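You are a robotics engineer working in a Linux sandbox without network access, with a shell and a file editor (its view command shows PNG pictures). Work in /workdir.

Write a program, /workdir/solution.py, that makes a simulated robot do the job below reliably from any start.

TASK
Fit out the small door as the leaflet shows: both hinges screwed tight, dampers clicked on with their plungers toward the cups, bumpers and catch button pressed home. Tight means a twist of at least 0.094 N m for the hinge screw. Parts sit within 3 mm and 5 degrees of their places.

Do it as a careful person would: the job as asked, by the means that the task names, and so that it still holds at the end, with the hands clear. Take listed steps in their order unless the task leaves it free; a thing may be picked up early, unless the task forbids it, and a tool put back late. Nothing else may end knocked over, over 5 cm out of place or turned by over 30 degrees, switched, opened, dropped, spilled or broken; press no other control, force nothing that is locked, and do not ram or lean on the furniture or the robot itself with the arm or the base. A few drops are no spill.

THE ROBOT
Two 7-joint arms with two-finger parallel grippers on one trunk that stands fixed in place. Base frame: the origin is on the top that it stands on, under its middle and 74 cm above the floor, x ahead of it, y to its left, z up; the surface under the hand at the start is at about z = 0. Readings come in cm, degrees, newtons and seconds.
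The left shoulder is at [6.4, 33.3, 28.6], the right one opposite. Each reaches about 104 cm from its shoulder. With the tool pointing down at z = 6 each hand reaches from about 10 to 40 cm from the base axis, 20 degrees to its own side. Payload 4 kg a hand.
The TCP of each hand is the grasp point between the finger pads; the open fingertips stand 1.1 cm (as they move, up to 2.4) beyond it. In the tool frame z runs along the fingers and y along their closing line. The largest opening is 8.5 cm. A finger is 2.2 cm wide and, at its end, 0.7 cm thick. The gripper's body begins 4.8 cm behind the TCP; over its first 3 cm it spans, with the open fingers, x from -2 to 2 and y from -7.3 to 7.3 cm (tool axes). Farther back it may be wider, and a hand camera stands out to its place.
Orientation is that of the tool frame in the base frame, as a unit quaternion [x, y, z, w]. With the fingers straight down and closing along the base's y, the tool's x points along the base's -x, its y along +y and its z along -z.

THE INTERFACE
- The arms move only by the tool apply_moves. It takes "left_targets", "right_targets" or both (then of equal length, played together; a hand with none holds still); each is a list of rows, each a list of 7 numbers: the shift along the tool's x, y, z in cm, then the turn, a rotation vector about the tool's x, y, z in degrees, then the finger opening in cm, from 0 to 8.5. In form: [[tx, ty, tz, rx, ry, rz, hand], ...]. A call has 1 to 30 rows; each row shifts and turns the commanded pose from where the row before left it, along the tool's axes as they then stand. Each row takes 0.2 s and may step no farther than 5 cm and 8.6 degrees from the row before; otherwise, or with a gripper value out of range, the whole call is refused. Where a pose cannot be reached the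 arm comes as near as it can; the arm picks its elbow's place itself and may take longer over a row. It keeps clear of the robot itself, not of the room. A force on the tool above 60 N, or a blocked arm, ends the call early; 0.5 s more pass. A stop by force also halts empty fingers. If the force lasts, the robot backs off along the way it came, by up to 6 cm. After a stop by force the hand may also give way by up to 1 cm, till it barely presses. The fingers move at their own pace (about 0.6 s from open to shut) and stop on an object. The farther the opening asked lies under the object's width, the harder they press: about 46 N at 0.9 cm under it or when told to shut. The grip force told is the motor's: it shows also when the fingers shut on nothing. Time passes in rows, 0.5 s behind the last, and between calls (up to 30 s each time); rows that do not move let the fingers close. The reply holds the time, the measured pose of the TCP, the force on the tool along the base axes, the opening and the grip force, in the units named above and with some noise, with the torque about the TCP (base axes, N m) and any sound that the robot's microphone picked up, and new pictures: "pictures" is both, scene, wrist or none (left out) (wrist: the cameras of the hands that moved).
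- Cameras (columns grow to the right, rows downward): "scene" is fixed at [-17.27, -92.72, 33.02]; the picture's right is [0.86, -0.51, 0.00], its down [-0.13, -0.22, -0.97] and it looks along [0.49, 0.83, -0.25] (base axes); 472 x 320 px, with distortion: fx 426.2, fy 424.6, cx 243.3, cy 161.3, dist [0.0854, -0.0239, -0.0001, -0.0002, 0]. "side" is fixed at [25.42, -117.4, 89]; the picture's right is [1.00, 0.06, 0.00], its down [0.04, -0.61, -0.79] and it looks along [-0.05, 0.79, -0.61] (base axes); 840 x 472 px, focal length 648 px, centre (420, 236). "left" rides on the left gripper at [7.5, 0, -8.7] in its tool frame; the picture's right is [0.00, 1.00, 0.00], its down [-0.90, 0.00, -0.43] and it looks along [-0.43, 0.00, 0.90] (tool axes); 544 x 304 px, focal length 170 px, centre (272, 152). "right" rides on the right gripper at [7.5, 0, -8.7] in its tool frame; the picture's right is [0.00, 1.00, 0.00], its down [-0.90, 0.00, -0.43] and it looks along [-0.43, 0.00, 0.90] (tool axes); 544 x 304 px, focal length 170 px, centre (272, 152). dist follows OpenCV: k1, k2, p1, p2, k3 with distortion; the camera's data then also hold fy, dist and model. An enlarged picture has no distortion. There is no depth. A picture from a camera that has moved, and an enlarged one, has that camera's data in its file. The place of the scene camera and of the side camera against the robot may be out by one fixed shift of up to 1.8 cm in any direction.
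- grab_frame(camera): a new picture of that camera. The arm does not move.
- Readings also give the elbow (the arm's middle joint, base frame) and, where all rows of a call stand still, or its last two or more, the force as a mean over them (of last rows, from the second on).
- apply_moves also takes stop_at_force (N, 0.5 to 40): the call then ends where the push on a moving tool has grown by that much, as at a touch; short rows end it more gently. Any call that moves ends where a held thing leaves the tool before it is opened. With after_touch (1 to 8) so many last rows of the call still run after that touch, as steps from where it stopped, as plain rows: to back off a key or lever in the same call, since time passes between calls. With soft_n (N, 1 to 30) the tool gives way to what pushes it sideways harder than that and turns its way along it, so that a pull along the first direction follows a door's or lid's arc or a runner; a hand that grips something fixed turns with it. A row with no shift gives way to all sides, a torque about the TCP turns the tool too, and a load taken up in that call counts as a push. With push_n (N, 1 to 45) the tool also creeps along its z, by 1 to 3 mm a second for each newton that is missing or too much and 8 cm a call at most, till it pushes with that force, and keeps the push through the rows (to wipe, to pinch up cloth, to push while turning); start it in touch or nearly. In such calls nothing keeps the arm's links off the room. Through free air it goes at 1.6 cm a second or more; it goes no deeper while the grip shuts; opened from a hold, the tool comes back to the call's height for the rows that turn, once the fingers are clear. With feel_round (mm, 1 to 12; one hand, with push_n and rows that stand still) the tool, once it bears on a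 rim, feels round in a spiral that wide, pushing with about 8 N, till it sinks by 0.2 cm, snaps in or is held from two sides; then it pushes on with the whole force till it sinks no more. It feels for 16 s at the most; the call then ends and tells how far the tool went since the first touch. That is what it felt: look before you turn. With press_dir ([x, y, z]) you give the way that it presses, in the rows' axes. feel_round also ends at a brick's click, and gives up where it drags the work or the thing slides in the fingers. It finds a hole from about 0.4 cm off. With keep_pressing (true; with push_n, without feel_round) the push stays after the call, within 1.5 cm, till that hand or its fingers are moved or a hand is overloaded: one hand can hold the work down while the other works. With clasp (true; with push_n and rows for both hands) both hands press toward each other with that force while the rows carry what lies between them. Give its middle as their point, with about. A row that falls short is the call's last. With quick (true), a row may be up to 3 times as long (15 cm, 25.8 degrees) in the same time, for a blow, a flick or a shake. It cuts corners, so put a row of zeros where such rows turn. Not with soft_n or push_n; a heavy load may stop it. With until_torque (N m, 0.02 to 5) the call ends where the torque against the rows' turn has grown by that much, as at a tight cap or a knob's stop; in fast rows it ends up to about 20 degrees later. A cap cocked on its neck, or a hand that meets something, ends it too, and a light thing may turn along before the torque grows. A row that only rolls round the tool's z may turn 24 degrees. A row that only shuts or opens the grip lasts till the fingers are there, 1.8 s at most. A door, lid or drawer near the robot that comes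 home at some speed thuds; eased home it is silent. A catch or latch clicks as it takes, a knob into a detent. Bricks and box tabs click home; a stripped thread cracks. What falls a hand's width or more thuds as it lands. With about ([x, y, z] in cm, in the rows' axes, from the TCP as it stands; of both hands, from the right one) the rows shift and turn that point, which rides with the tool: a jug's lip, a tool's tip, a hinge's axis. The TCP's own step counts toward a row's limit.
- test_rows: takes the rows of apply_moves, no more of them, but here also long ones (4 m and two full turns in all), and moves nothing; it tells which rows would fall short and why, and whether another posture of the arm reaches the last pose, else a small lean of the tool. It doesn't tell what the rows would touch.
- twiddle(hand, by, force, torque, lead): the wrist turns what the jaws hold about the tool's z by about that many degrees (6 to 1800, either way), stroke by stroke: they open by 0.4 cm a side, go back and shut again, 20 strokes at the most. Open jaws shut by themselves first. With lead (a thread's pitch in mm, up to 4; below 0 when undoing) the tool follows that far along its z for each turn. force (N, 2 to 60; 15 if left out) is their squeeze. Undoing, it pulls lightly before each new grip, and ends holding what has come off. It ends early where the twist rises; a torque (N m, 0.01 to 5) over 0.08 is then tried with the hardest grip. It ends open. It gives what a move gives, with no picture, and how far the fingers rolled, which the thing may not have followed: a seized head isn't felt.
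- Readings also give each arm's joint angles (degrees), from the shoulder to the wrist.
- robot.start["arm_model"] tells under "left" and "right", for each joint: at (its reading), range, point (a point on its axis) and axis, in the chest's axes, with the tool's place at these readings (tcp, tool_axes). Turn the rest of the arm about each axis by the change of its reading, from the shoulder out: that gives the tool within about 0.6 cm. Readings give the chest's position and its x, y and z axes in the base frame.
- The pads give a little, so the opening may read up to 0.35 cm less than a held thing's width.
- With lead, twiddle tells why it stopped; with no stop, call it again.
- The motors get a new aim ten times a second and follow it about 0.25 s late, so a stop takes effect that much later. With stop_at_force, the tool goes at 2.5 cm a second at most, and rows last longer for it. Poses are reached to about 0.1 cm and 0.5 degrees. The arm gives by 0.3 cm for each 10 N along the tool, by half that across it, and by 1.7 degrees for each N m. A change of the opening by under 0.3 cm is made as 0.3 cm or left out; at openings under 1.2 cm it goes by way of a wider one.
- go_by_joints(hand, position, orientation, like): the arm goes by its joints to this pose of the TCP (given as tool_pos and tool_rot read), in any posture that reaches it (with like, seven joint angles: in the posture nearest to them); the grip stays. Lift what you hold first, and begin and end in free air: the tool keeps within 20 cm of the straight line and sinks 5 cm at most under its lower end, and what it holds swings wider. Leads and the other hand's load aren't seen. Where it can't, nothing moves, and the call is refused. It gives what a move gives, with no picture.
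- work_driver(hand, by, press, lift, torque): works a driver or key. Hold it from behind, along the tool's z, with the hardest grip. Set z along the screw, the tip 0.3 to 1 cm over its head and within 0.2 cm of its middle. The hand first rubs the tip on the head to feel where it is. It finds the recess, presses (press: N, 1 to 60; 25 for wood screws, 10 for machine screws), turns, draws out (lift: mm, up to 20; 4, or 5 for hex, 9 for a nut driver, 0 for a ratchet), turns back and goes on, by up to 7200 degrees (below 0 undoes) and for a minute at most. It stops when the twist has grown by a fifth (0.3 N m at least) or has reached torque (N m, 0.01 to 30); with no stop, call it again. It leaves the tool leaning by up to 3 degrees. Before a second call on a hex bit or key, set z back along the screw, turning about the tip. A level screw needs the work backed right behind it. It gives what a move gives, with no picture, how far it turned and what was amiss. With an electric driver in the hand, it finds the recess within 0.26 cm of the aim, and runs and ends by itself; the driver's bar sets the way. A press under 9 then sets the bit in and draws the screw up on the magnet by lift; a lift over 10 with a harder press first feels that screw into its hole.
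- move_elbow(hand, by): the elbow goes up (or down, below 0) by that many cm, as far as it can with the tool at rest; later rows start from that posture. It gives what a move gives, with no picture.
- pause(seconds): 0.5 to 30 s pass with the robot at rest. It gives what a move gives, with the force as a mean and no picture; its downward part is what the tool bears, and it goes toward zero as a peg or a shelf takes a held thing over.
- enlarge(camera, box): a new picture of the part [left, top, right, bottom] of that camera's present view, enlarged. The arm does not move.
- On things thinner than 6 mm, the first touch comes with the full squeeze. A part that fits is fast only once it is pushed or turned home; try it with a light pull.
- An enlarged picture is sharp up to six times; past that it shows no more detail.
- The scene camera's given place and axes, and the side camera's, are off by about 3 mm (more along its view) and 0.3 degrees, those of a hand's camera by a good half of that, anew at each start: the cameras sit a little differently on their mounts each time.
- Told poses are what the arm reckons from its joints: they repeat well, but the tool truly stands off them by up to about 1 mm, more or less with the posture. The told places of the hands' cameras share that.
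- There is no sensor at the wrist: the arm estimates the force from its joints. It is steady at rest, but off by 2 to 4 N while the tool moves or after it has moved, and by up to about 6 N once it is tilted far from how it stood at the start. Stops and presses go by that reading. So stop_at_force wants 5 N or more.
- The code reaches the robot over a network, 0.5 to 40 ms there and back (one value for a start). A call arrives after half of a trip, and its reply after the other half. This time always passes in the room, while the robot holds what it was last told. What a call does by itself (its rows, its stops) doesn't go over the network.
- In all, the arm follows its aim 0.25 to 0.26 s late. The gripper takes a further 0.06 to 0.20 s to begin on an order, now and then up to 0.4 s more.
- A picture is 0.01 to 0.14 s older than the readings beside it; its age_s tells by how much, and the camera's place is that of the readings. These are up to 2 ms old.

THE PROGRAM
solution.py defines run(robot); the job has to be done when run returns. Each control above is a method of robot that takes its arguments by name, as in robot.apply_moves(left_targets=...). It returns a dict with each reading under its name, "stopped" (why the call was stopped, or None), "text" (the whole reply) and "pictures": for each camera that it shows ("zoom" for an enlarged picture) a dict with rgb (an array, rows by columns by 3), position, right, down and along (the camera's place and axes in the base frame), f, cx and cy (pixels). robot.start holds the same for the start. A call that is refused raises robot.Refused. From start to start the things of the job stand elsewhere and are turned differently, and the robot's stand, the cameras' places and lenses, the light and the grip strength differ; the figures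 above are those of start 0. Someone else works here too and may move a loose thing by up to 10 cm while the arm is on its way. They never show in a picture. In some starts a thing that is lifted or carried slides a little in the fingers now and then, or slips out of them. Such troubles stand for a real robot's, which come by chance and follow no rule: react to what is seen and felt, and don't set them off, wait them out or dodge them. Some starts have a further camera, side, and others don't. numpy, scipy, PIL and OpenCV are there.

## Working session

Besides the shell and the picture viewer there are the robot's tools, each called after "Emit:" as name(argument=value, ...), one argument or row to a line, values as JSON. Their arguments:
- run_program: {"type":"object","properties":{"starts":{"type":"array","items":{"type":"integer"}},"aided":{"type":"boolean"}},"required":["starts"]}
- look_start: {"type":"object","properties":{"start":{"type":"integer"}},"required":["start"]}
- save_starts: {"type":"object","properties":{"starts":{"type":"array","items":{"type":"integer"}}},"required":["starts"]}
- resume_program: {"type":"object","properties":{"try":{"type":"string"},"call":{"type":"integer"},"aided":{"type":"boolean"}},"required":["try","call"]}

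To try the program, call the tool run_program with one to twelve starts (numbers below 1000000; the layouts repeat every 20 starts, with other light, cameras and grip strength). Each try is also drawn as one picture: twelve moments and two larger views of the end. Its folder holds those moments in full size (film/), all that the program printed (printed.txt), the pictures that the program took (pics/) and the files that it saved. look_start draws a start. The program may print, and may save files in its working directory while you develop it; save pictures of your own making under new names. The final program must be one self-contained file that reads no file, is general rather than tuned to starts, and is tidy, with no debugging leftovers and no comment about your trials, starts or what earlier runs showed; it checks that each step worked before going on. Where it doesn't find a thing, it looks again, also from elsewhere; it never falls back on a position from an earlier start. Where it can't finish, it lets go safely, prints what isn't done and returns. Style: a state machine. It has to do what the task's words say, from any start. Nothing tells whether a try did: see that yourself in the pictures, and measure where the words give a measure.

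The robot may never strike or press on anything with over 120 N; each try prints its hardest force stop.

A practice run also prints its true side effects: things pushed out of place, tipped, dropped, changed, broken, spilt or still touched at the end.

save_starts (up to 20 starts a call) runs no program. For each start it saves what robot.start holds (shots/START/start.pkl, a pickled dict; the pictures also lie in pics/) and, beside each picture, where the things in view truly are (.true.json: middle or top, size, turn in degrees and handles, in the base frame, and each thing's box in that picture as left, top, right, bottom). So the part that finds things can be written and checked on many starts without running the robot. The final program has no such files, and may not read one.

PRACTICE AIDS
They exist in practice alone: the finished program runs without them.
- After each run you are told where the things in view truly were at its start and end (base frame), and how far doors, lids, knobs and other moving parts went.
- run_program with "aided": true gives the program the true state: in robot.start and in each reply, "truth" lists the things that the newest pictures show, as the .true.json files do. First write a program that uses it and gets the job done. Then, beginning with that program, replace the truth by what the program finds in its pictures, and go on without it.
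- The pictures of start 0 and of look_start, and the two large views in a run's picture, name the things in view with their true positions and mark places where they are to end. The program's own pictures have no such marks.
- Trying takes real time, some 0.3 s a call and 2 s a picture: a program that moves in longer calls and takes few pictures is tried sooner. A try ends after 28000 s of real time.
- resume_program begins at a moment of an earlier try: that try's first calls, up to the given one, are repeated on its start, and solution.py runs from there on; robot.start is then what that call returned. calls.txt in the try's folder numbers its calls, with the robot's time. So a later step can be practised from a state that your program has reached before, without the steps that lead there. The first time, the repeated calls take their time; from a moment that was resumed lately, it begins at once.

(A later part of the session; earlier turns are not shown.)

```bash
cd /workdir; cat src/k_handle.py src/l_fit.py
```

```text
# ----------------------------------------------------------------------------- handling things

class Handler(Finder):
    """Picks things up, passes them from hand to hand and puts them down."""

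    def seatings(self, hand, grasp, seats, ground):
        """The tool poses (each with a cost) that bring a thing in a grasp to one of some seats, best first."""
        poses = [seat @ grasp.tool for seat in seats]
        spares = hand.access(poses, grasp.opening, ground)
        options = [(2.0 * max(0.0, 0.8 - spare) + hand.view_cost(hover(pose), seat.pos[None] + 0.3 * UP)
                    + 0.02 * hand.effort(hand.goal, pose), pose)
                   for seat, pose, spare in zip(seats, poses, spares) if spare > 0.1]
        return sorted(options, key=lambda option: option[0])

    def rated(self, thing, grasps):
        """The grasps that a hand can take (cost, hand, grasp), best first."""
        grasps = [grasp for grasp in grasps if thing.pose.at(grasp.tips)[:, 2].min() > thing.ground + 0.02]
        options, marks = [], thing.pose.at(0.8 * thing.solid.middles)
        for hand, opening in product(self.hands, {grasp.opening for grasp in grasps}):
            some = [grasp for grasp in grasps if grasp.opening == opening]
            poses = [thing.pose @ grasp.tool for grasp in some]
            for grasp, pose, spare in zip(some, poses, hand.access(poses, opening, thing.ground, [thing])):
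                if spare > TOUCHING:
                    cost = 5.0 * grasp.use + grasp.cost + 16.0 * max(0.0, 0.3 - spare) + 0.5 * max(0.0, 1.5 - spare)
                    cost += 0.03 * np.linalg.norm(lean_and_yaw(pose.rot)[0]) + 0.02 * np.linalg.norm(pose.pos - hand.kin.shoulder)
                    cost += hand.view_cost(hover(pose), marks) + 0.2 * max(0.0, -hand.side * pose.pos[1] - 22.0)
                    cost += sum(4.0 * (hand is who and np.linalg.norm(to_vector(rot.T @ pose.rot)) < 25.0)
                                for who, rot in thing.tried)
                    options.append((cost, hand, grasp))
        return sorted(options, key=lambda option: option[0])

    def ways_to_take(self, thing, seats):
        """Yields the ways (cost, hand, grasp) that bring a thing nearer to one of some seats, best first."""
        def useful(hand, grasp):
            if grasp.use == PASS:
                hand, grasp = hand.other, thing.offered((1.0, 0.0))
            return self.seatings(hand, grasp, seats, DOOR_TOP)

        def sift(options):
            return (way for way in sorted(options, key=lambda way: way[0]) if way[2].use == MOVE or useful(*way[1:]))

        options = self.rated(thing, thing.grasps())
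        yield from sift(way for way in options if way[0] < 16.0)
        yield from sift([way for way in options if way[0] >= 16.0] + self.rated(thing, thing.awkward_grasps()))
        yield from ((cost + 20.0, hand, grasp.serving(MOVE)) for cost, hand, grasp in options)

    def pick(self, hand, thing, grasp):
        """Takes a thing up."""
        thing.tried.append((hand, (thing.pose @ grasp.tool).rot))
        self.use(hand).grip(grasp.opening)
        hand.go(hover(thing.pose @ grasp.tool).raised(thing.standoff))
        if thing.refit(hand.look(thing.pose.at(thing.solid.corners), 0.9), self.room) < thing.likeness:
            raise Lost(thing, thing.pose.pos, "is not where it was")
        self.come_down(hand, thing, grasp)
        width = hand.grip(0.0)
        if not max(0.2, grasp.width - 0.7) < width < grasp.width + 0.6:
            hand.grip(grasp.opening)
            raise Lost(thing, thing.pose.pos, "did not come between the fingers")
        if isinstance(thing, Part) and abs(width - grasp.width) > 0.2:
            grasp.use, grasp.width = MOVE, width
        grasp.tool = thing.pose.inverse() @ hand.pose.shifted(hand.goal.rot[:, 1] * hand.pose.local(thing.pose.at(grasp.point))[1])
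        hand.held, hand.grasp = thing, grasp
        self.room.forget(thing)
        hand.line(hand.goal.raised(thing.lift), 0.3 * thing.lift, stop_at_force=25.0)
        hand.check_load()

    def come_down(self, hand, thing, grasp):
        """Brings the open fingers round a thing. Next to a wall they come down
        a little away from it, and where they must nearly touch the ground they feel for it."""
        pose = thing.pose @ grasp.tool
        shifts = [np.zeros(3)] + [0.45 * unit(np.cross(UP, side * pose.rot[:, 1])) for side in (-1, 1)]
        shifts += [side * 0.15 * unit(pose.rot[:, 1] * (1, 1, 0)) for side in (-1, 1)]
        spares = hand.access([pose.shifted(shift) for shift in shifts], grasp.opening, thing.ground, [thing])
        aside = pose.shifted(shifts[np.argmax(spares) if 0.0 < np.max(spares) - 0.1 > spares[0] < 0.4 else 0])
        low = thing.pose.at(grasp.tips)[:, 2].min() - thing.ground < 0.15
        if thing.standoff:
            hand.move(hover(aside), 1.0)
        hand.move(aside.raised(1.0))
        hand.move(aside.raised(0.5), 0.25)
        short = hand.feel(aside, 0.3 if low else 0.0, firm=0.26)
        if short is not None and short > 0.3:
            raise Failed(f"the fingers can't get down to the {thing.name}")
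        hand.line(Pose(np.r_[pose.pos[:2], hand.goal.pos[2]], pose.rot), 0.12, stop_at_force=7.0)

    def let_go(self, hand):
        """Opens the fingers and takes the hand up."""
        lift = hand.held.lift
        hand.grip(hand.grasp.opening)
        hand.held = hand.grasp = None
        hand.move(hand.goal.raised(lift))

    def set_down(self, hand, seats):
        """Puts the load down on the door's free middle, turned so that it can be taken better."""
        thing, door = hand.held, self.things["door"].pose
        height = thing.pose.pos[2] - thing.pose.at(thing.whole.corners)[:, 2].min()
        spots = [door.at((x, y, height)) for x, y in product((-7.0, 0.0, 7.0), (-1.0, 4.0))]
        spots = [spot for spot in spots if all(np.linalg.norm(spot - other.pose.pos) > 5.0 for other in self.room.loose)]
        rests = [Pose(spot, rot_z(yaw) @ thing.pose.rot) for spot in spots for yaw in range(0, 360, 30)]
        options = self.seatings(hand, hand.grasp, rests, DOOR_TOP)
        options.sort(key=lambda option: option[0] + 0.1 * np.linalg.norm(option[1].pos[:2] - (33.0, 0.0)))

        def laid(pose):
            twin = copy(thing)
            twin.pose, twin.ground, twin.tried = pose @ hand.grasp.tool.inverse(), DOOR_TOP, []
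            return twin

        def helps(pose):
            return next(self.ways_to_take(laid(pose), seats), (99.0,))[0] < 10.0

        poses = [pose for _, pose in options[:24]]
        for pose in chain(filter(helps, poses), poses):
            if hand.travel(pose.raised(1.5)):
                hand.check_load()
                hand.move(pose.raised(0.6), 0.3)
                hand.feel(pose, 0.8)
                thing = laid(pose)
                self.let_go(hand)
                self.room.loose.append(thing)
                return thing
        raise Stuck(f"there is no room to put the {thing.name} down")

    def meetings(self, giver):
        """Yields the ways to pass a part over, best first: the giver's pose, the taker's
        pose for a first look and for taking it, and the taker's grasp."""
        taker, offers = giver.other, [giver.held.offered(side * giver.grasp.tool.rot[:, 1]) for side in (-1, 1)]
        rots = [rot_z(yaw) @ rot_y(tilt) @ rot_z(roll) for yaw in range(0, 360, 30)
                for tilt in (35.0, 50.0, 65.0, 90.0) for roll in range(0, 360, 30)]
        rots = [rot for rot in rots if (rot @ giver.grasp.tool.rot)[2, 2] < 0.1 and rot[1, 2] * taker.side > -0.1]
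        options = []
        for x, y, z in product((26.0, 33.0), (-8.0, 4.0), (11.0, 20.0)):
            parts = [Pose((x, y, z), rot) for rot in rots]
            gives = [part @ giver.grasp.tool for part in parts]
            for offer in offers:
                takes = [part @ offer.tool for part in parts]
                costs = giver.strain(gives) + taker.strain(takes) + taker.strain([take.backed(4.0) for take in takes])
                options += [(cost + 0.1 * z + 0.03 * giver.effort(giver.goal, give), give, take, offer)
                            for cost, give, take in zip(costs, gives, takes) if cost < 50.0]
        for _, give, take, offer in sorted(options, key=lambda option: option[0])[:300]:
            boxes = giver.outline([give], giver.gap, giver.load)[0]
            aside = take.backed(3.0).shifted(4.5 * take.rot[:, 1] * np.sign(take.rot[:, 1] @ give.rot[:, 2] + 1e-6))
            if (giver.spare([give, give.backed(4.0)], alone=True).min() > 1.5
                    and taker.spare([take, take.backed(4.0), aside], offer.opening, alone=True).min() > 1.5
                    and gaps(taker.outline([take.backed(3.0)], offer.opening, None)[0], boxes, 3.0).min() > 1.5):
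                yield give, aside, take, offer

    def pass_over(self, giver):
        """Passes a part that is held by its stem to the other hand, which takes its head."""
        taker, part = giver.other, giver.held
        for give, aside, take, offer in islice(self.meetings(giver), 12):
            self.use(giver)
            taker.grip(offer.opening)
            if giver.travel(give) and taker.travel(aside):
                break
        else:
            raise Stuck("the hands find no place to meet")
        guess = giver.pose @ giver.load.pose
        views = [taker.look(guess.pos, 2.0)]
        taker.move(take.backed(3.0), 1.5)
        views.append(taker.look(guess.pos, 2.0))
        giver.reply = taker.reply
        giver.check_load()
        seen, score = fit_offered(part, guess, views, Body(fingers(round(giver.gap, 1)), giver.pose))
        if score < FAINT:
            raise Failed(f"the {part.name} is not where the {giver.name} hand should hold it")
        take = seen @ offer.tool
        taker.move(take.backed(0.9))
        taker.feel(take, 0.0, take.rot[:, 2])
        if abs(taker.grip(0.0) - offer.width) > 0.2:
            taker.grip(offer.opening)
            taker.move(taker.goal.backed(3.0))
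            raise Failed(f"the {taker.name} hand missed the {part.name}'s head")
        giver.grip(giver.grasp.opening + 0.3)
        taker.held, taker.grasp, giver.held, giver.grasp = part, offer, None, None
        giver.move(giver.goal.backed(4.0), 1.0)
        giver.park()
        return taker


# ----------------------------------------------------------------------------- fitting things to the door

class Place:
    """Where a thing goes: a seat on the door or on a fitted hinge, and the marks there that the camera aims by."""

    def __init__(self, name, number, base, seat, marks, peg=None):
        self.name, self.label, self.base, self.seat, self.peg = name, f"{name} {number}", base, seat, peg
        self.marks = np.atleast_2d(marks)


def leaflet_places():
    """The places in the leaflet's order. A small part's seat is where its tip is level with the door's face."""
    hinges = [Place("hinge", k + 1, "door", Pose(HINGE_SEATS[k] + FLANGE * UP, rot_z(-90.0)), SCREW_HOLES[2 * k:2 * k + 2])
              for k in range(2)]
    screws = [Place("screw", 2 * k + j + 1, f"fitted hinge {k + 1}", Pose(hole + (SCREW.tip - FLANGE) * UP), hole, SCREW)
              for k in range(2) for j, hole in enumerate(FLANGE_HOLES)]
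    dampers = [Place("damper", k + 1, f"fitted hinge {k + 1}", Pose((4.9, 0.0, 2.87), rot_z(180.0)),
                     np.vstack([FLANGE_HOLES, (7.2, 0.0, ARM_TOP)])) for k in range(2)]
    bumpers = [Place("bumper", k + 1, "door", Pose(hole + BUMPER.tip * UP), hole, BUMPER) for k, hole in enumerate(BUMPER_HOLES)]
    button = Place(BUTTON.name, 1, "door", Pose(BUTTON_HOLE + BUTTON.tip * UP), BUTTON_HOLE, BUTTON)
    return hinges + screws + dampers + bumpers + [button]


PRESSES = (15.0, 25.0, 35.0, 45.0)

# Where else to try when a thing does not go in where it was aimed.
PROBES = [np.zeros(3)] + [reach * level(way + 150.0 * reach) for reach in (0.12, 0.22) for way in range(0, 360, 60)]


class Fitter(Handler):
    """Fits what a hand holds to its place."""

    def seats(self, place):
        seat = self.things[place.base].pose @ place.seat
        return [seat.nudged(turned=(0.0, 0.0, yaw)) for yaw in range(0, 360, 20 if place.peg else 360)]

    def bring(self, hand, place, grasp, height):
        """Takes the hand to above a place. Gives the function that tells the tool's pose at the seat."""
        base = self.things[place.base]
        for _, pose in self.seatings(self.use(hand), grasp, self.seats(place), DOOR_TOP)[:8]:
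            if hand.travel(pose.raised(height)):
                hand.check_load()
                seat = base.pose.inverse() @ pose @ grasp.tool.inverse()
                return lambda: base.pose @ seat @ grasp.tool
        raise Stuck(f"the {hand.name} hand can't get to the place of {place.label}")

    def locate(self, place, view):
        """Corrects where the door is by a close view of a place on it; tells whether the view shows that place."""
        base, door = self.things[place.base], self.things["door"].pose
        if base.solid is HINGE:
            pose, score = fit_seated_hinge(view, base.pose, [body for body in self.room.fittings if body is not base])
            if score > CLEAR:
                self.place_door(door.shifted(pose.pos - base.pose.pos))
                base.pose = pose
            return score > CLEAR
        marks = door.at(place.marks)
        holes = find_holes(view, DOOR_TOP, marks.mean(0), 4.5)
        ours, theirs = pair_up(marks, holes, 1.0)
        if len(ours) == len(marks):
            change = fit_flat(marks, holes[theirs])
            turned = abs(change.yaw) > 0.8
            self.place_door(change @ door if turned else door.shifted(holes[theirs].mean(0) - marks.mean(0)))
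        return len(ours) == len(marks)

    def sight(self, hand, place, seated, heights):
        """Looks at a place past the load, and finds the door anew if the place is not there."""
        for attempt in range(3):
            marks = self.things[place.base].pose.at(place.marks)
            around = np.vstack([ring(*mark, 0.8, 8)[0] for mark in marks])
            hand.peek(seated(), around, np.array(heights) + 1.5 * attempt)
            base = self.things[place.base]
            shown = [around, hand.goal.at(hand.load.pose.at(hand.held.whole.middles))]
            shown += [base.pose.at(FLANGE_HOLES)] * (base.solid is HINGE)
            view = hand.look(np.vstack(shown), 1.1, 40.0)
            hand.check_load()
            if self.locate(place, view):
                return view
            if attempt == 1:
                self.find_door_again(hand)
        raise Failed(f"the place of {place.label} is not to be seen")

    def gauge(self, hand, views, spread, touch=None):
        """Corrects how the load sits in the hand, and tells by how many degrees that turned it."""
        tool, score = fit_held(hand.held.whole, hand.grasp, views, spread, touch)
        if score < (FAINT if isinstance(hand.held, Part) else CLEAR):
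            raise Failed(f"the {hand.held.name} does not sit in the hand as it should")
        turned = np.linalg.norm(to_vector(tool.rot.T @ hand.grasp.tool.rot))
        hand.grasp.tool = tool
        return turned

    def sink(self, hand, pose, above, beyond, enough, firm=0.26):
        """Lowers the load from above a pose until it stops less than enough short of it, trying round about."""
        for probe in PROBES:
            hand.move(pose.shifted(probe).raised(above))
            short = hand.feel(pose.shifted(probe), beyond, firm=firm)
            hand.check_load()
            if short is None or short < enough:
                return
            hand.move(Pose(np.r_[hand.goal.pos[:2], max(pose.pos[2] + above, hand.goal.pos[2] + 0.2)], pose.rot))
        raise Failed(f"the {hand.held.name} does not go in")

    def note(self, place, solid, height=0.0):
        """Takes note of a thing at its place."""
        body = self.things[f"fitted {place.label}"] = Body(solid, self.seats(place)[0].raised(height))
        return body

    def fit_hinge(self, hand, place):
        seated = self.bring(hand, place, hand.grasp, 4.0)
        views = [hand.look(hand.goal.at(hand.load.pose.at(HINGE.corners)), 0.5, 35.0)]
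        views.append(self.sight(hand, place, seated, (2.5, 4.0, 6.0)))
        self.gauge(hand, views, (0.7, 0.1, 0.4, 1.0, 8.0, 1.0))
        hand.go(seated().raised(2.6))
        self.sink(hand, seated(), 1.6, 0.3, 0.25, 0.45)
        self.let_go(hand)
        hinge = self.note(place, HINGE)
        view = hand.look(hinge.pose.at(HINGE.corners), 0.5, 35.0)
        pose, score = fit_seated_hinge(view, hinge.pose, [])
        if score < CLEAR or np.linalg.norm(pose.pos - hinge.pose.pos) > 0.4 or abs(wrap(pose.yaw - hinge.pose.yaw)) > 3.0:
            del self.things[f"fitted {place.label}"]
            raise Lost(Hinge(pose, DOOR_TOP), pose.pos, "does not sit in its cup")
        hinge.pose = pose

    def fit_damper(self, hand, place):
        seated = self.bring(hand, place, hand.grasp, 3.0)
        views = [hand.look(hand.goal.at(hand.load.pose.at(DAMPER.corners)), 0.5)]
        views.append(self.sight(hand, place, seated, (1.5, 3.0, 5.0)))
        self.gauge(hand, views, (0.6, 0.1, 0.3, 1.0, 8.0, 1.0))
        hand.go(seated().raised(2.0))
        self.sink(hand, seated(), 1.1, 0.0, 0.5, 0.5)
        if not hand.press(PRESSES):
            raise Failed("the damper does not click on")
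        self.note(place, DAMPER)
        self.let_go(hand)

    def fit_peg(self, hand, place):
        """Sets a small part in its hole. A tap on the door's face beside it tells where its tip is."""
        part, door = hand.held, self.things["door"]
        seated = self.bring(hand, place, hand.grasp, 2.0)
        views = [self.sight(hand, place, seated, (1.3, 2.2, 3.5))]
        inward = -np.sign(door.pose.local(seated().pos)[1]) * door.pose.rot[:, 1]
        for _ in range(3):
            tap = seated().shifted(1.9 * inward)
            hand.go(tap.raised(1.4))
            hand.move(tap.raised(0.7), 0.35)
            if hand.feel(tap, 0.8) is None:
                raise Failed(f"the {part.name} does not stand out of the fingers")
            touch = hand.touch
            views.append(hand.look(hand.goal.at(hand.load.pose.pos), 2.0))
            hand.move(hand.goal.raised(0.9))
            if self.gauge(hand, views[-2:], (0.5, 0.08, 0.01, 3.0, 14.0, 0.1), touch) < 4.0:
                break
        if part.peg is SCREW:
            self.sink(hand, seated(), 0.75, 0.2, 0.15)
        else:
            self.sink(hand, seated().raised(-0.6), 1.05, 0.0, 0.3)
        self.let_go(hand)
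        body = self.note(place, part.peg.solid, 0.0 if part.peg is SCREW else -0.75)
        view = hand.look(body.pose.pos, 2.2)
        if fit_standing(part.peg, body.pose, view)[1] < FAINT:
            del self.things[f"fitted {place.label}"]
            raise Lost(part, body.pose.pos, "does not stand in its hole")

    def press_home(self, hand, place):
        """Presses a bumper or button home with the shut fingertips."""
        peg = place.peg
        hand.grip(0.0)
        body = self.things.pop(f"fitted {place.label}")
        try:
            seated = self.bring(hand, place, Grasp(aim(0.0), (0.0, 0.0, peg.top - 0.9), 0.0, 0.0, 0.0, 0.0), 2.0)
        finally:
            self.things[f"fitted {place.label}"] = body
        hand.move(seated().raised(1.0))
        if hand.feel(seated(), 0.3) is None:
            raise Failed(f"{place.label} is not in its hole")
        snapped = hand.press(PRESSES)
        proud = hand.pose.pos[2] - seated().pos[2]
        hand.move(hand.goal.raised(2.5))
        if not snapped and proud > 0.1:
            raise Failed(f"{place.label} does not go home")
```

```bash
cd /workdir; cat src/l_screw.py src/m_job.py; cat tools/e16.py; cat tools/dbg.py
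```

```text
# ----------------------------------------------------------------------------- driving the screws

RECESS = 0.35             # how deep the bit sits in a screw's head
THREAD = 1.05             # how far a screw goes in from where it stands


class Screwer(Fitter):
    """Works the electric screwdriver, with the right hand."""

    def __init__(self, robot):
        super().__init__(robot)
        self.begun = set()

    def take_driver(self):
        if "driver" not in self.things:
            self.find_drivers()
        driver = self.things["driver"]
        grasps = [grasp for _, hand, grasp in self.rated(driver, driver.grasps()) if hand is self.right]
        if not grasps:
            raise Lost(driver, driver.pose.pos, "can't be grasped where it seems to be")
        self.pick(self.right, driver, grasps[0])

    def gauge_driver(self):
        """Corrects how the screwdriver sits in the hand by where its tip is seen."""
        hand, hold = self.right, self.right.load.pose
        pivot, guess = hold.at(hand.grasp.point), hold.at((0.0, 0.0, -DRIVER_LENGTH))
        tip = find_bit(hand.look(hand.goal.at(guess - (0.8, 0.0, 0.0)), 2.6), guess)
        if tip is None:
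            raise Failed("the screwdriver's tip is not to be seen")
        rot = from_vector(swing(guess - pivot, tip - pivot))
        hand.grasp.tool = Pose(pivot + rot @ (hold.pos - pivot), rot @ hold.rot).inverse()

    def drive(self, place):
        """Drives a screw that stands in its hole until the twist rises with its head down on the flange."""
        hand, screw = self.right, self.things[f"fitted {place.label}"]
        over = copy(place)
        over.seat = place.seat.raised(SCREW.top + DRIVER_LENGTH)
        seated = self.bring(hand, over, hand.grasp, 2.5)
        hand.go(seated().raised(1.0).shifted(5.5 * self.things["door"].pose.rot[:, 1]))
        self.gauge_driver()
        view = self.sight(hand, over, seated, (1.5, 3.0))
        seat = self.seats(place)[0]
        depths = (0.0, 0.35, 0.7, THREAD) if place in self.begun else (0.0,)
        heads = [fit_standing(SCREW, seat.raised(-depth), view) for depth in depths]
        head, score = max(heads, key=lambda head: head[1] - np.linalg.norm((head[0].pos - seat.pos)[:2]))
        if score < FAINT:
            raise Failed(f"{place.label} is not to be seen in its hole")
        pose = seated().shifted(head.pos - seat.pos)
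        hand.go(pose.raised(1.6))
        hand.feel(pose.raised(0.6), 0.0, step=0.2)
        self.begun.add(place)
        reply = hand.take(self.robot.work_driver(hand=hand.name, by=3600, press=15, lift=4, torque=0.3))
        sunk = seated().pos[2] - hand.pose.pos[2] - RECESS
        hand.play([hand.goal @ Pose(np.zeros(3), rot_z(-1.0 * k)) for k in (1, 2, 3)])
        hand.line(hand.goal.backed(1.2), 0.3)
        hand.line(hand.goal.raised(2.0), 1.0)
        if "twist has grown" not in str(reply["stopped"]) or sunk < THREAD - 0.3:
            raise Failed(f"{place.label} is not tight")
        screw.pose = seat.raised(-THREAD)

    def return_driver(self):
        hand = self.right
        stand = hand.held.pose
        pose = stand @ hand.grasp.tool
        self.use(hand).go(pose.raised(9.0))
        self.sink(hand, pose.raised(5.5), 1.6, 0.0, 0.3)
        hand.line(pose.raised(0.5), 0.6, stop_at_force=12.0)
        hand.feel(pose, 0.5)
        self.let_go(hand)
        self.things["driver"] = Driver(stand)


# ----------------------------------------------------------------------------- the state machine

class State(Enum):
    SURVEY = auto()
    RETREAT = auto()
    CHOOSE = auto()
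    FIND = auto()
    SEEK = auto()
    PICK = auto()
    SET_DOWN = auto()
    PASS_OVER = auto()
    FIT = auto()
    PRESS = auto()
    TAKE_DRIVER = auto()
    DRIVE = auto()
    RETURN_DRIVER = auto()
    FINISH = auto()
    END = auto()


class Job(Screwer):
    """Each state does one step, checks it, and tells the next state; a step that fails leads to recover."""

    PATIENCE = 10           # failures for one place

    def __init__(self, robot):
        super().__init__(robot)
        places = leaflet_places()
        self.steps = [(State.FIT, place) for place in places[:6]] + [(State.DRIVE, place) for place in places[2:6]]
        self.steps += [(State.FIT, place) for place in places[6:8]]
        self.steps += [(kind, place) for place in places[8:] for kind in (State.FIT, State.PRESS)]
        self.fast = set()
        self.place = None
        self.failures, self.missing = Counter(), []

    @property
    def holder(self):
        return next((hand for hand in self.hands if hand.held), None)

    def open_steps(self):
        return [(kind, place) for kind, place in self.steps
                if not (f"fitted {place.label}" in self.things if kind is State.FIT else place.label in self.fast)]

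    def on_survey(self):
        self.survey()
        return State.CHOOSE

    def on_retreat(self):
        for hand in sorted(self.hands, key=lambda hand: -hand.goal.pos[2]):
            hand.park()
        return State.CHOOSE

    def on_choose(self):
        kind, self.place = (self.open_steps() or [(State.FINISH, None)])[0]
        held = self.holder and self.holder.held
        if isinstance(held, Driver):
            return State.DRIVE if kind is State.DRIVE else State.RETURN_DRIVER
        if held:
            return {FIT: State.FIT, PASS: State.PASS_OVER, MOVE: State.SET_DOWN}[self.holder.grasp.use]
        if self.missing:
            return State.SEEK
        if kind is not State.FIT:
            return State.TAKE_DRIVER if kind is State.DRIVE else kind
        return State.PICK if self.known(self.place.name) else State.FIND

    def on_find(self):
        board = self.things["screw board" if self.place.peg else "hinge board"]
        self.find(self.place.name, board.pose.pos)
        return State.CHOOSE

    def on_seek(self):
        self.seek(*self.missing.pop())
        return State.CHOOSE

    def on_pick(self):
        seats = self.seats(self.place)
        ways = [(*way, thing) for thing in self.known(self.place.name) for way in islice(self.ways_to_take(thing, seats), 1)]
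        if not ways:
            thing = self.known(self.place.name)[0]
            raise Lost(thing, thing.pose.pos, "can't be grasped where it seems to be")
        _, hand, grasp, thing = min(ways, key=lambda way: way[0])
        self.pick(hand, thing, grasp)
        return State.CHOOSE

    def on_set_down(self):
        thing = self.set_down(self.holder, self.seats(self.place))
        if isinstance(thing, Part):
            self.room.forget(thing)
            if not self.inspect(np.r_[thing.pose.pos[:2], DOOR_TOP]):
                raise Lost(thing, thing.pose.pos, "did not stay where it was put down")
        return State.CHOOSE

    def on_pass_over(self):
        self.pass_over(self.holder)
        return State.CHOOSE

    def on_fit(self):
        {"hinge": self.fit_hinge, "damper": self.fit_damper}.get(self.place.name, self.fit_peg)(self.holder, self.place)
        return State.CHOOSE

    def on_press(self):
        self.press_home(min(self.hands, key=lambda hand: -hand.off(hand.home)[0]), self.place)
        self.fast.add(self.place.label)
        return State.CHOOSE

    def on_take_driver(self):
        self.take_driver()
        return State.CHOOSE

    def on_drive(self):
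        self.drive(self.place)
        self.fast.add(self.place.label)
        return State.CHOOSE

    def on_return_driver(self):
        self.return_driver()
        return State.CHOOSE

    def on_finish(self):
        for hand in self.hands:
            hand.park()
        return State.END

    def recover(self, state, trouble):
        """The state to go on from after a failure."""
        self.failures[self.place] += 1
        if state is State.FINISH:
            return State.END
        if self.failures[self.place] > self.PATIENCE:
            return State.FINISH
        for hand in self.hands:
            try:
                hand.check_load()
            except Lost as loss:
                trouble = loss
        if isinstance(trouble, Lost):
            self.room.forget(trouble.thing)
            if not isinstance(trouble.thing, Driver):
                self.missing.append((trouble.thing.name, trouble.near))
        elif self.holder and not isinstance(self.holder.held, Driver):
            self.holder.grasp.failures += 1
            if self.holder.grasp.failures > 1:
                self.holder.grasp.use = MOVE
        if state is State.SURVEY:
            return state
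        return State.RETREAT if isinstance(trouble, Stuck) and state is not State.RETREAT else State.CHOOSE

    def step(self, state):
        try:
            return getattr(self, f"on_{state.name.lower()}")()
        except (Failed, self.robot.Refused) as trouble:
            print(f"{state.name.lower().replace('_', ' ')}: {trouble}")
            return self.recover(state, trouble)

    def run(self, state=State.SURVEY):
        while state is not State.END:
            state = self.step(state)
        left = [place.label for _, place in self.open_steps()]
        print("Not done: " + ", ".join(dict.fromkeys(left)) if left else "The door is fitted out.")


def run(robot):
    Job(robot).run()
_rd = Screwer.return_driver
def _rd2(self):
    hand = self.right; pose = hand.held.pose @ hand.grasp.tool
    hole = np.r_[hand.held.pose.pos[:2], BLOCK_TOP]
    self.use(hand).go(pose.raised(9.0).shifted(-2.5 * pose.rot[:, 0]))
    v = hand.look(hole, 3.5); log('  hole view', v.name, hole)
    _rd(self)
Screwer.return_driver = _rd2
def run(robot):
    STOP[0] = lambda job, state: sum(job.failures.values()) >= 6
    Job(Counted(robot)).run()


import pickle, time, io, os, traceback
np.set_printoptions(precision=2, suppress=True, linewidth=170)
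_log = open('log.txt','w')
def log(*a):
    print(f'[{CLOCK[0]} {CLOCK[1]:.0f}s]', *a, file=_log, flush=True)
CLOCK = [0, 0.0]; TRUTH = []; LAST = [None]
class Counted:
    def __init__(s, robot): s._r, s.start, s.Refused = robot, robot.start, robot.Refused; LAST[0] = robot.start
    def __getattr__(s, name):
        def call(**k):
            try: r = getattr(s._r, name)(**k)
            except s._r.Refused as e:
                log('  REFUSED', name, str(e)[:160]); raise
            CLOCK[0] += 1; CLOCK[1] = r.get('t', CLOCK[1]) or CLOCK[1]
            if 'left_tool_pos' in r: LAST[0] = r
            if r.get('truth'): TRUTH[:] = r['truth']
            if r.get('stopped'): log('   stopped', name, r['stopped'])
            for l in r['text'].split('\n'):
                if l.startswith('heard'): log('  ', l)
            return r
        return call
def save(name, pic):
    cv2.imwrite(name+'.png', pic['rgb'][..., ::-1])
def fixed_zoom(robot, cam, P, k, name):
    pic = robot.start['pictures'].get(cam) or robot.grab_frame(camera=cam)['pictures'][cam]
    H, W = pic['rgb'].shape[:2]
    d = np.asarray(P, float) - pic['position']; z = d @ pic['along']
    u, v = pic['cx'] + pic['f']*(d @ pic['right'])/z, pic['cy'] + pic['f']*(d @ pic['down'])/z
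    w, h = W/k, H/k
    l = float(np.clip(u-w/2, 0, W-w)); t = float(np.clip(v-h/2, 0, H-h))
    save(name, robot.enlarge(camera=cam, box=[l, t, l+w, t+h])['pictures']['zoom'])
def keep(name, view):
    cv2.imwrite(name+'.png', np.clip(view.rgb[..., ::-1]+0.5,0,255).astype(np.uint8)); pickle.dump({k: v for k, v in view.__dict__.items() if k in ('f','centre','gap','white')} | dict(told=(view.told.pos, view.told.rot), camera=(view.camera.pos, view.camera.rot), tool=(view.tool.pos, view.tool.rot), load=view.load and (_names()[id(view.load.solid)], view.load.pose.pos, view.load.pose.rot)), open(name+'.pkl', 'wb'))
def say(A, tag):
    r = A.reply; extra = [l for l in r['text'].split('\n') if not any(l.startswith(k) for k in ('t:', 'chest', 'left_', 'right_', 'left joints', 'right joints', 'truth'))]
    log(tag, A.pose.pos, 'F', A.force, 'gap', A.gap, [e[:110] for e in extra] or '')

# checkpoints: constants and classes are stored by name
_G = globals()
def _names():
    return {id(v): k for k, v in _G.items() if isinstance(v, (Solid, Peg, type)) and getattr(v, '__module__', '') == _G['__name__']} | {id(getattr(p, a)): f'{n}.{a}' for n, p in (('SCREW', SCREW), ('BUMPER', BUMPER), ('BUTTON', BUTTON)) for a in ('solid', 'cap')}
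def checkpoint(B, name):
    names = _names()
    class P(pickle.Pickler):
        def persistent_id(s, o): return 'robot' if isinstance(o, Counted) else names.get(id(o))
        def reducer_override(s, o):
            if isinstance(o, State): return (getattr, (State, o.name))
            if type(o).__module__ == _G['__name__'] and not isinstance(o, type): return (object.__new__, (type(o),), o.__dict__)
            return NotImplemented
    for h in B.hands: h.reply = {k: v for k, v in h.reply.items() if k != 'pictures'}
    with open(f'ck_{name}.pkl', 'wb') as f: P(f).dump((B, list(CLOCK)))
    with open('ck.txt', 'a') as f: print(name, CLOCK[1], *LAST[0]['left_tool_pos'], *LAST[0]['right_tool_pos'], file=f)
def restore(robot, path):
    class U(pickle.Unpickler):
        def persistent_load(s, k): return robot if k == 'robot' else eval(k, _G)
    B, CLOCK[:] = U(open(path, 'rb')).load()
    return B

_wr = Arm.would_reach
def _would(self, poses):
    some = [poses[round(k)] for k in np.linspace(0, len(poses) - 1, min(len(poses), 30))]
    t = self.robot.test_rows(**{f"{self.name}_targets": self.rows(some)})["text"]
    if 'short' in t: log('  SHORT', self.goal.pos, '->', poses[-1].pos, *lean_and_yaw(poses[-1].rot), self.joints, len(poses), t[:200])
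    return 'short' not in t
Arm.would_reach = _would
_wt = Hand.way_to
def _way(self, goal, loose=False):
    t=time.process_time(); p=_wt(self, goal, loose); t=time.process_time()-t
    if p is None or t>1.5: log('  way', self.name, self.goal.pos, '->', goal.pos, lean_and_yaw(goal.rot)[0], round(lean_and_yaw(goal.rot)[1]), p and len(p), f'{t:.1f}s')
    return p
Hand.way_to = _way
_pl = Arm.play
def _play(self, poses, **o):
    g0 = self.goal
    ok = _pl(self, poses, **o)
    if not ok and not o: log('  HELD', self.name, g0.pos, '->', poses[-1].pos, 'at', self.pose.pos, np.array(self.off(poses[-1])), self.reply['stopped'], self.joints, self.force)
    return ok
Arm.play = _play
_lk = Eye.look
def _look(self, *a, **k):
    v = _lk(self, *a, **k); v.name = f'v{CLOCK[0]:04d}'; keep(v.name, v); return v
Eye.look = _look

def _short(x):
    if isinstance(x, Pose): return f'{x.pos}y{x.yaw:.1f}t{np.linalg.norm(swing(UP, x.rot[:,2])):.1f}'
    if isinstance(x, (float, np.floating)): return f'{x:.2f}'
    if isinstance(x, (tuple, list)): return "" if len(x) > 4 and isinstance(x[0], Body) else "(" + " ".join(_short(y) for y in x) + ")"
    if isinstance(x, Part): return f'{x.name}{x.tilt:.0f}@{_short(x.pose)}'
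    if isinstance(x, Loose): return f'{x.name}@{_short(x.pose)}'
    if isinstance(x, Hand): return x.name
    if isinstance(x, Place): return x.label
    if isinstance(x, View): return getattr(x, 'name', 'view')
    if isinstance(x, Grasp): return f"{'FPM'[x.use]}w{x.width:.1f}c{x.cost:.1f}"
    if isinstance(x, (np.ndarray, bool, np.bool_, int, str, type(None))): return str(x)
    return '.'
def trace(owner, name, args=True, pre=False):
    f = owner[name] if isinstance(owner, dict) else getattr(owner, name)
    def g(*a, **k):
        shown = _short(a[0 if isinstance(owner, dict) or owner is Arm or issubclass(owner, Loose) else 1:]) if args else ''
        if pre: log(' >', name, shown)
        r = f(*a, **k)
        if not pre: log(' =', name, shown, '->', _short(r))
        return r
    if isinstance(owner, dict): owner[name] = g
    else: setattr(owner, name, g)
def true_near(p, reach=4.0):
    t = [t for t in TRUTH if 'size' in t and np.linalg.norm(np.array(t['centre']) - p) < reach and 'door' not in t['name']]
    return '; '.join(f"{x['name'][:9]} {x['centre']} {x['yaw']} {x['tilt']}" for x in t)
for _c in (Large, Part, Driver): trace(_c, 'refit')
for _n in ('fit_seated_hinge', 'fit_offered', 'fit_standing', 'fit_door', 'identify_small', 'identify_large'): trace(_G, _n)
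trace(Arm, 'press')
_fh = fit_held
def fit_held(solid, grasp, views, spread, touch=None):
    tool, score = _fh(solid, grasp, views, spread, touch)
    a, b = grasp.tool.inverse(), tool.inverse()
    log(' = held', _short(views), 'shift', b.at(grasp.point) - a.at(grasp.point), 'turn', to_vector(b.rot @ a.rot.T), f'score {score:.2f}')
    pickle.dump(dict(solid=_names()[id(solid)], tool=(grasp.tool.pos, grasp.tool.rot), point=grasp.point, views=[v.name for v in views], spread=spread, touch=touch and (touch.pos, touch.rot), out=(tool.pos, tool.rot)), open(f'held{CLOCK[0]:04d}.pkl', 'wb'))
    return tool, score
_pk = Handler.pick
def _pick(self, hand, thing, grasp):
    p = thing.pose @ grasp.tool
    log(' > pick', _short((hand, thing, grasp)), 'lean', lean_and_yaw(p.rot)[0].round(), 'yaw', round(lean_and_yaw(p.rot)[1]), 'spare', hand.access([p], grasp.opening, thing.ground, [thing]))
    _pk(self, hand, thing, grasp); log('   lifted gap', hand.gap)
Handler.pick = _pick
_fl = Arm.feel; STEPS = []
def _feel(self, pose, beyond, *a, **k):
    STEPS.clear(); r = _fl(self, pose, beyond, *a, **k)
    log('   feel', self.name, pose.pos, '->', _short(r), '| ' + ' '.join(STEPS[-5:]))
    return r
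Arm.feel = _feel
_pl2 = Arm.play
def _play2(self, poses, **o):
    ok = _pl2(self, poses, **o); e = (self.pose.pos - poses[-1].pos) * 100
    STEPS.append(f'({e[0]:.0f},{e[1]:.0f},{e[2]:.0f};{self.force[2]:.0f})')
    if o.get('push_n'): log('   push', o['push_n'], self.pose.pos, self.force)
    return ok
Arm.play = _play2
_gr = Arm.grip
def _grip(self, opening):
    g = _gr(self, opening)
    if opening == 0: log('   grip', self.name, g, self.force)
    return g
Arm.grip = _grip
_st = Job.step
STOP = [lambda job, state: False]
def _step(self, state):
    if state is State.CHOOSE: checkpoint(self, f'{CLOCK[0]:04d}')
    else: log('STATE', state.name, self.place and self.place.label, f'cpu {time.process_time():.0f}')
    if STOP[0](self, state): return State.END
    return _st(self, state)
Job.step = _step
_rc = Job.recover
def _recover(self, state, trouble):
    log('TROUBLE', trouble); return _rc(self, state, trouble)
Job.recover = _recover
def resumed(robot, path):
    robot = Counted(robot); now = robot.start; job = restore(robot, path)
    for h in job.hands: h.reply = now if f'{h.name}_tool_pos' in now else h.reply
    return job
trace(_G, 'find_bit')
_tk = Arm.take
def _take(self, reply):
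    r = _tk(self, reply)
    if 'turned' in reply['text'] or 'twist' in reply['text'] or 'recess' in reply['text']: say(self, '   driver')
    return r
Arm.take = _take
LAB = []
```

```bash
cd /workdir; cat src/b_arm.py src/a_core.py | sed -n 1,400p
```

```text
# ----------------------------------------------------------------------------- arms

class Kinematics:
    """The joints of one arm, to foresee what it can reach and which way its wrist must roll."""

    def __init__(self, model, chest):
        self.rest = np.array(model["at"])
        self.high = np.max(model["range"], axis=1)
        self.points = chest.at(model["point"])
        self.axes = np.array([unit(chest.rot @ a) for a in model["axis"]])
        axes = Rotation.from_matrix(np.array(model["tool_axes"]).T).as_matrix()
        self.tool = chest @ Pose(model["tcp"], axes)
        self.shoulder = np.r_[self.points[0, :2], self.points[1, 2]]
        self.wrist_length = np.linalg.norm(self.points[5] - self.tool.pos)
        self.senses = np.where(np.arange(7) % 2, 1.0, -np.sign(self.axes[0, 2]))
        self.upper_arm, self.forearm = np.linalg.norm(np.diff(self.points[[1, 3, 5]], axis=0), axis=1)

    def forward(self, joints):
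        """The tool's pose and the Jacobian (cm and degrees, per degree)."""
        rot, shift = np.eye(3), np.zeros(3)
        points, axes = np.empty((7, 3)), np.empty((7, 3))
        for i in range(7):
            points[i], axes[i] = rot @ self.points[i] + shift, rot @ self.axes[i]
            rot = rot @ turn(self.axes[i], joints[i] - self.rest[i])
            shift = points[i] - rot @ self.points[i]
        tool = Pose(shift, rot) @ self.tool
        return tool, np.vstack([np.radians(np.cross(axes, tool.pos - points)).T, axes.T])

    def follow(self, joints, poses):
        """The joints after tracking poses with the least motion, and the least room to a limit;
        that is negative where the tool is left behind."""
        joints, room = np.array(joints, float), np.inf
        for pose in poses:
            for _ in range(2):
                tool, jac = self.forward(joints)
                error = np.r_[pose.pos - tool.pos, to_vector(pose.rot @ tool.rot.T)]
                free = np.ones(7, bool)
                for _ in range(2):
                    step = (jac * free).T @ np.linalg.solve((jac * free) @ jac.T + 1e-3 * np.eye(6), error)
                    free &= (np.abs(joints + step) < self.high - 2.0) | (joints * step < 0.0)
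                joints += free * step * min(1.0, 40.0 / (np.abs(step).max() + 1e-9))
            behind = np.linalg.norm(jac @ (free * step) - error) > 0.4
            room = min(room, np.min(self.high - np.abs(joints)), 25.0 - np.abs(step).max(), -1.0 if behind else np.inf)
        return joints, room

    def posture(self, poses):
        """The joints (with the wrist plain, and flipped over), the wrists and the elbows
        that take the tool to some poses with the elbow raised."""
        pos, rot = np.array([pose.pos for pose in poses]), np.array([pose.rot for pose in poses])
        wrist = pos - self.wrist_length * rot[:, :, 2]
        length, way = np.linalg.norm(wrist - self.shoulder, axis=1), unit(wrist - self.shoulder)
        side = unit(np.cross(UP, way))
        along = (self.upper_arm ** 2 - self.forearm ** 2 + length ** 2) / (2.0 * length)
        out = np.sqrt(np.maximum(self.upper_arm ** 2 - along ** 2, 0.0))
        elbow = self.shoulder + along[:, None] * way + out[:, None] * np.cross(way, side)
        upper, fore = unit(elbow - self.shoulder), unit(wrist - elbow)
        pivot = unit(np.cross(fore, rot[:, :, 2]))
        pivot *= np.sign(np.sum(pivot * side, axis=1))[:, None]

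        def angle(a, b, axis):
            return np.degrees(np.arctan2(np.sum(np.cross(a, b) * axis, axis=1), np.sum(a * b, axis=1)))

        joints = [angle(side, np.array([0.0, 1.0, 0.0]), UP), angle(UP, upper, side), 0.0 * length,
                  angle(upper, fore, side), angle(side, pivot, fore), angle(fore, rot[:, :, 2], pivot),
                  angle(-pivot, rot[:, :, 1], rot[:, :, 2])]
        plain = np.column_stack(joints) * self.senses
        return np.array([plain, wrap(plain * (1, 1, 1, 1, 1, -1, 1) + (0, 0, 0, 0, 180, 0, 180))]), wrist, elbow

    @staticmethod
    def easy(joints):
        return np.all(np.abs(joints) < (150.0, 120.0, 90.0, 141.5, 163.0, 110.0, 163.0), axis=-1) & (joints[..., 3] > 25.0)

    def comfortable(self, joints):
        """Whether the wrist's joints have room left for fine work."""
        return np.all(np.abs(joints[4:]) < self.high[4:] - (8.0, 4.0, 8.0))

    def reaches(self, poses):
        """Which poses are within easy reach."""
        joints, wrist, _ = self.posture(poses)
        return self.easy(joints).any(0) & (np.linalg.norm((wrist - self.shoulder)[:, :2], axis=1) > 16.0)

    def lead(self, joints, a, b, loose):
        """The poses from a to b with the wrist rolling the way that its limit allows,
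        and the joints at their end; None where there is no such way."""
        wanted = 0.0 if loose else max(0.0, min(3.0, np.min(self.high - np.abs(joints)) - 1.0))
        for extra in (0, -1, 1):
            poses = between(a, b, extra)
            if len(poses) < 50:
                end, room = self.follow(joints, poses)
                if room > wanted:
                    return poses, end
        return None


class Arm:
    """One arm with its newest readings and the pose that it was last told to take."""

    def __init__(self, robot, name):
        self.robot, self.name = robot, name
        start = robot.start
        chest = Pose(start["chest position"], np.array(start["chest axes"]).T)
        self.kin = Kinematics(start["arm_model"][name], chest)
        self.reply = start
        self.opening = 8.5
        self.goal, self.free_moves = self.pose, 5
        self.touch, self.snapped = None, False      # where it was last held up, and whether something snapped on the way

    def reading(self, key):
        return np.array(self.reply[f"{self.name}_{key}"], float)

    @property
    def pose(self):
        return Pose(self.reading("tool_pos"), Rotation.from_quat(self.reading("tool_rot")).as_matrix())

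    @property
    def gap(self):
        return float(self.reading("finger_gap"))

    @property
    def force(self):
        return self.reading("ft_force")

    @property
    def joints(self):
        return self.reading("joint angles")

    def heard(self, word):
        return word in self.reply["text"].lower()

    def take(self, reply):
        """Takes the reply of a call that left the commanded pose unknown."""
        self.reply = reply
        self.goal, self.free_moves = self.pose, 0
        return reply

    def off(self, pose):
        """How far the tool is from a pose, as distance and angle."""
        step = self.pose.inverse() @ pose
        return np.linalg.norm(step.pos), np.linalg.norm(to_vector(step.rot))

    def rows(self, poses):
        rows, last = [], self.goal
        for pose in poses:
            step = last.inverse() @ pose
            rows.append([*map(float, step.pos), *map(float, to_vector(step.rot)), self.opening])
            last = pose
        return rows

    def play(self, poses, **options):
        """Moves through poses; tells whether the last one was reached unhindered."""
        for first in range(0, len(poses), 30):
            part = poses[first:first + 30]
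            self.reply = self.robot.apply_moves(**{f"{self.name}_targets": self.rows(part)}, **options)
            distance, angle = self.off(part[-1])
            if self.reply["stopped"] or "push_n" in options or distance > 0.8 or angle > 3.0:
                self.take(self.reply)
                return False
            self.goal = part[-1]
        return True

    def line(self, pose, stride=4.0, **options):
        return self.play(between(self.goal, pose, 0, stride), **options)

    def fly(self, poses, **options):
        """A move in free air. The joints stick a little, so only the mean error is taken out."""
        if not self.play(poses, **options):
            return False
        self.free_moves += 1
        error = self.goal.inverse() @ self.pose
        share = 1.0 / min(self.free_moves + 1, 8)
        self.goal = self.goal @ Pose(share * error.pos, from_vector(share * to_vector(error.rot)))
        return True

    def feel(self, pose, beyond, way=-UP, firm=0.26, step=0.15):
        """Goes along a way in small steps, to a pose and so far beyond it, till something holds
        the tool up. Tells how far short of the pose that was, or None where nothing did."""
        ahead, free, self.snapped = (pose.pos - self.goal.pos) @ way, self.force @ way, False
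        for left in np.linspace(ahead, -beyond, int(np.ceil((ahead + beyond) / step - 0.1)) + 1)[1:]:
            error = self.pose.pos - self.goal.pos
            if left > 0.0 and error @ way > -0.14:
                self.goal = self.goal.shifted(0.5 * (error - way * (error @ way)))
            moved = self.play([pose.shifted(-left * way)])
            lag = (self.goal.pos - self.pose.pos) @ way
            self.snapped |= self.heard("snap")
            if not moved or lag + 0.02 * (free - self.force @ way) > firm:
                self.touch = self.pose
                self.play([self.goal.shifted(-(lag + 0.02) * way)])
                return (pose.pos - self.touch.pos) @ way
        return None

    def press(self, forces):
        """Presses straight down with one force after another until something snaps home,
        eases off, and tells whether it did."""
        down = (-UP @ self.goal.rot).tolist()
        for force in forces:
            if not self.snapped:
                self.hold_still(8, push_n=force, press_dir=down)
                self.snapped = self.heard("snap")
        self.hold_still(8, push_n=5.0, press_dir=down)
        return self.snapped

    def hold_still(self, count=1, **options):
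        return self.play([self.goal] * count, **options)

    def rest(self, seconds=0.5):
        self.reply = self.robot.pause(seconds=seconds)

    def grip(self, opening):
        self.opening = float(opening)
        self.hold_still()
        return self.gap

    def would_reach(self, poses):
        """Asks the robot whether it can follow poses."""
        some = [poses[round(k)] for k in np.linspace(0, len(poses) - 1, min(len(poses), 30))]
        return "short" not in self.robot.test_rows(**{f"{self.name}_targets": self.rows(some)})["text"]

    def raise_elbow(self):
        """Takes the elbow up again where it has sunk to one side."""
        sunk = self.kin.posture([self.goal])[2][0, 2] - self.reading("elbow")[2]
        if sunk > 1.5:
            self.take(self.robot.move_elbow(hand=self.name, by=float(sunk)))

    def swing_to(self, pose, joints):
        """Goes to a pose by the joints; tells whether it could."""
        try:
            self.reply = self.robot.go_by_joints(
                hand=self.name, position=pose.pos.tolist(), like=joints.tolist(),
                orientation=Rotation.from_matrix(pose.rot).as_quat().tolist())
        except self.robot.Refused:
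            return False
        self.take(self.reply)
        return self.off(pose)[0] < 1.0
"""Fits out the small door: hinges, screws, dampers, bumpers and catch button.

Lengths are in cm, angles in degrees and forces in N, all in the base frame unless said otherwise.
"""
import heapq
from collections import Counter
from copy import copy
from enum import Enum, auto
from functools import cached_property, lru_cache
from itertools import chain, groupby, islice, product

import cv2
import numpy as np
from scipy import ndimage
from scipy.optimize import least_squares
from scipy.spatial import ConvexHull
from scipy.spatial.transform import Rotation

# ----------------------------------------------------------------------------- geometry

UP = np.array([0.0, 0.0, 1.0])
DOWN = np.diag([-1.0, 1.0, -1.0])      # fingers straight down, closing along y


def unit(v):
    v = np.asarray(v, float)
    return v / np.maximum(np.linalg.norm(v, axis=-1, keepdims=True), 1e-9)


def turn(axis, degrees):
    """The matrix of a turn about a unit axis."""
    x, y, z = axis
    k = np.array([[0.0, -z, y], [z, 0.0, -x], [-y, x, 0.0]])
    a = np.radians(degrees)
    return np.eye(3) + np.sin(a) * k + (1.0 - np.cos(a)) * (k @ k)


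def rot_x(degrees):
    return turn((1.0, 0.0, 0.0), degrees)


def rot_y(degrees):
    return turn((0.0, 1.0, 0.0), degrees)


def rot_z(degrees):
    return turn((0.0, 0.0, 1.0), degrees)


def from_vector(v):
    return turn(unit(v), np.linalg.norm(v))


def to_vector(rot):
    return np.degrees(cv2.Rodrigues(np.ascontiguousarray(rot))[0].ravel())


def swing(a, b):
    """The rotation vector of the shortest turn that takes direction a to b."""
    c = np.array([a[1] * b[2] - a[2] * b[1], a[2] * b[0] - a[0] * b[2], a[0] * b[1] - a[1] * b[0]])
    return unit(c) * np.degrees(np.arctan2(np.linalg.norm(c), np.dot(a, b)))


def wrap(degrees):
    return (degrees + 180.0) % 360.0 - 180.0


def heading(v):
    return float(np.degrees(np.arctan2(v[1], v[0])))


def level(degrees):
    """The level unit vector with this heading."""
    return rot_z(degrees)[:, 0]


def aim(yaw, pitch=0.0):
    """A tool orientation: the camera looks toward yaw, the fingers lean that way by pitch."""
    return rot_z(yaw) @ rot_y(-pitch) @ DOWN


class Pose:
    """A place and an orientation."""

    def __init__(self, pos, rot=np.eye(3)):
        self.pos, self.rot = np.array(pos, float), np.array(rot, float)

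    def __matmul__(self, other):
        return Pose(self.at(other.pos), self.rot @ other.rot)

    def inverse(self):
        return Pose(-self.rot.T @ self.pos, self.rot.T)

    def at(self, local):
        return np.asarray(local, float) @ self.rot.T + self.pos

    def local(self, points):
        return (np.asarray(points, float) - self.pos) @ self.rot

    def shifted(self, shift):
        return Pose(self.pos + shift, self.rot)

    def raised(self, height):
        return self.shifted(height * UP)

    def backed(self, distance):
        return self.shifted(-distance * self.rot[:, 2])

    def nudged(self, shift=(0.0, 0.0, 0.0), turned=(0.0, 0.0, 0.0)):
        """Shifted, and turned about its own origin, in the base's axes."""
        return Pose(self.pos + shift, from_vector(turned) @ self.rot)

    @property
    def yaw(self):
        return heading(self.rot[:, 0])


def lean_and_yaw(rot):
    """A tool orientation as a lean (a rotation vector) and the yaw that it would have upright."""
    lean = swing(-UP, rot[:, 2])
    return lean, heading(-(from_vector(-lean) @ rot)[:, 0])


def between(a, b, extra_turns=0, stride=4.0, twist=7.5):
    """Tool poses from a (left out) to b: place, lean and yaw each change evenly."""
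    (lean_a, yaw_a), (lean_b, yaw_b) = lean_and_yaw(a.rot), lean_and_yaw(b.rot)
    yaw = wrap(yaw_b - yaw_a) + 360.0 * extra_turns
    angle = np.hypot(yaw, np.linalg.norm(lean_b - lean_a)) + 0.3 * np.linalg.norm(lean_b - lean_a)
    angle += abs(yaw) * 0.1 * min(1.0, np.linalg.norm(lean_b - lean_a) / 30.0)
    count = int(np.ceil(max(np.linalg.norm(b.pos - a.pos) / stride, angle / twist, 1e-6)))
    return [Pose(a.pos + s * (b.pos - a.pos),
                 from_vector(lean_a + s * (lean_b - lean_a)) @ aim(yaw_a + s * yaw))
            for s in np.arange(1, count + 1) / count]


class Failed(Exception):
    """A step did not work."""


class Stuck(Failed):
    """An arm finds no way from where it is."""


class Lost(Failed):
    """A thing is gone from where it was, near some place."""

    def __init__(self, thing, near, how):
        super().__init__(f"the {thing.name} {how}")
        self.thing, self.near = thing, near
```

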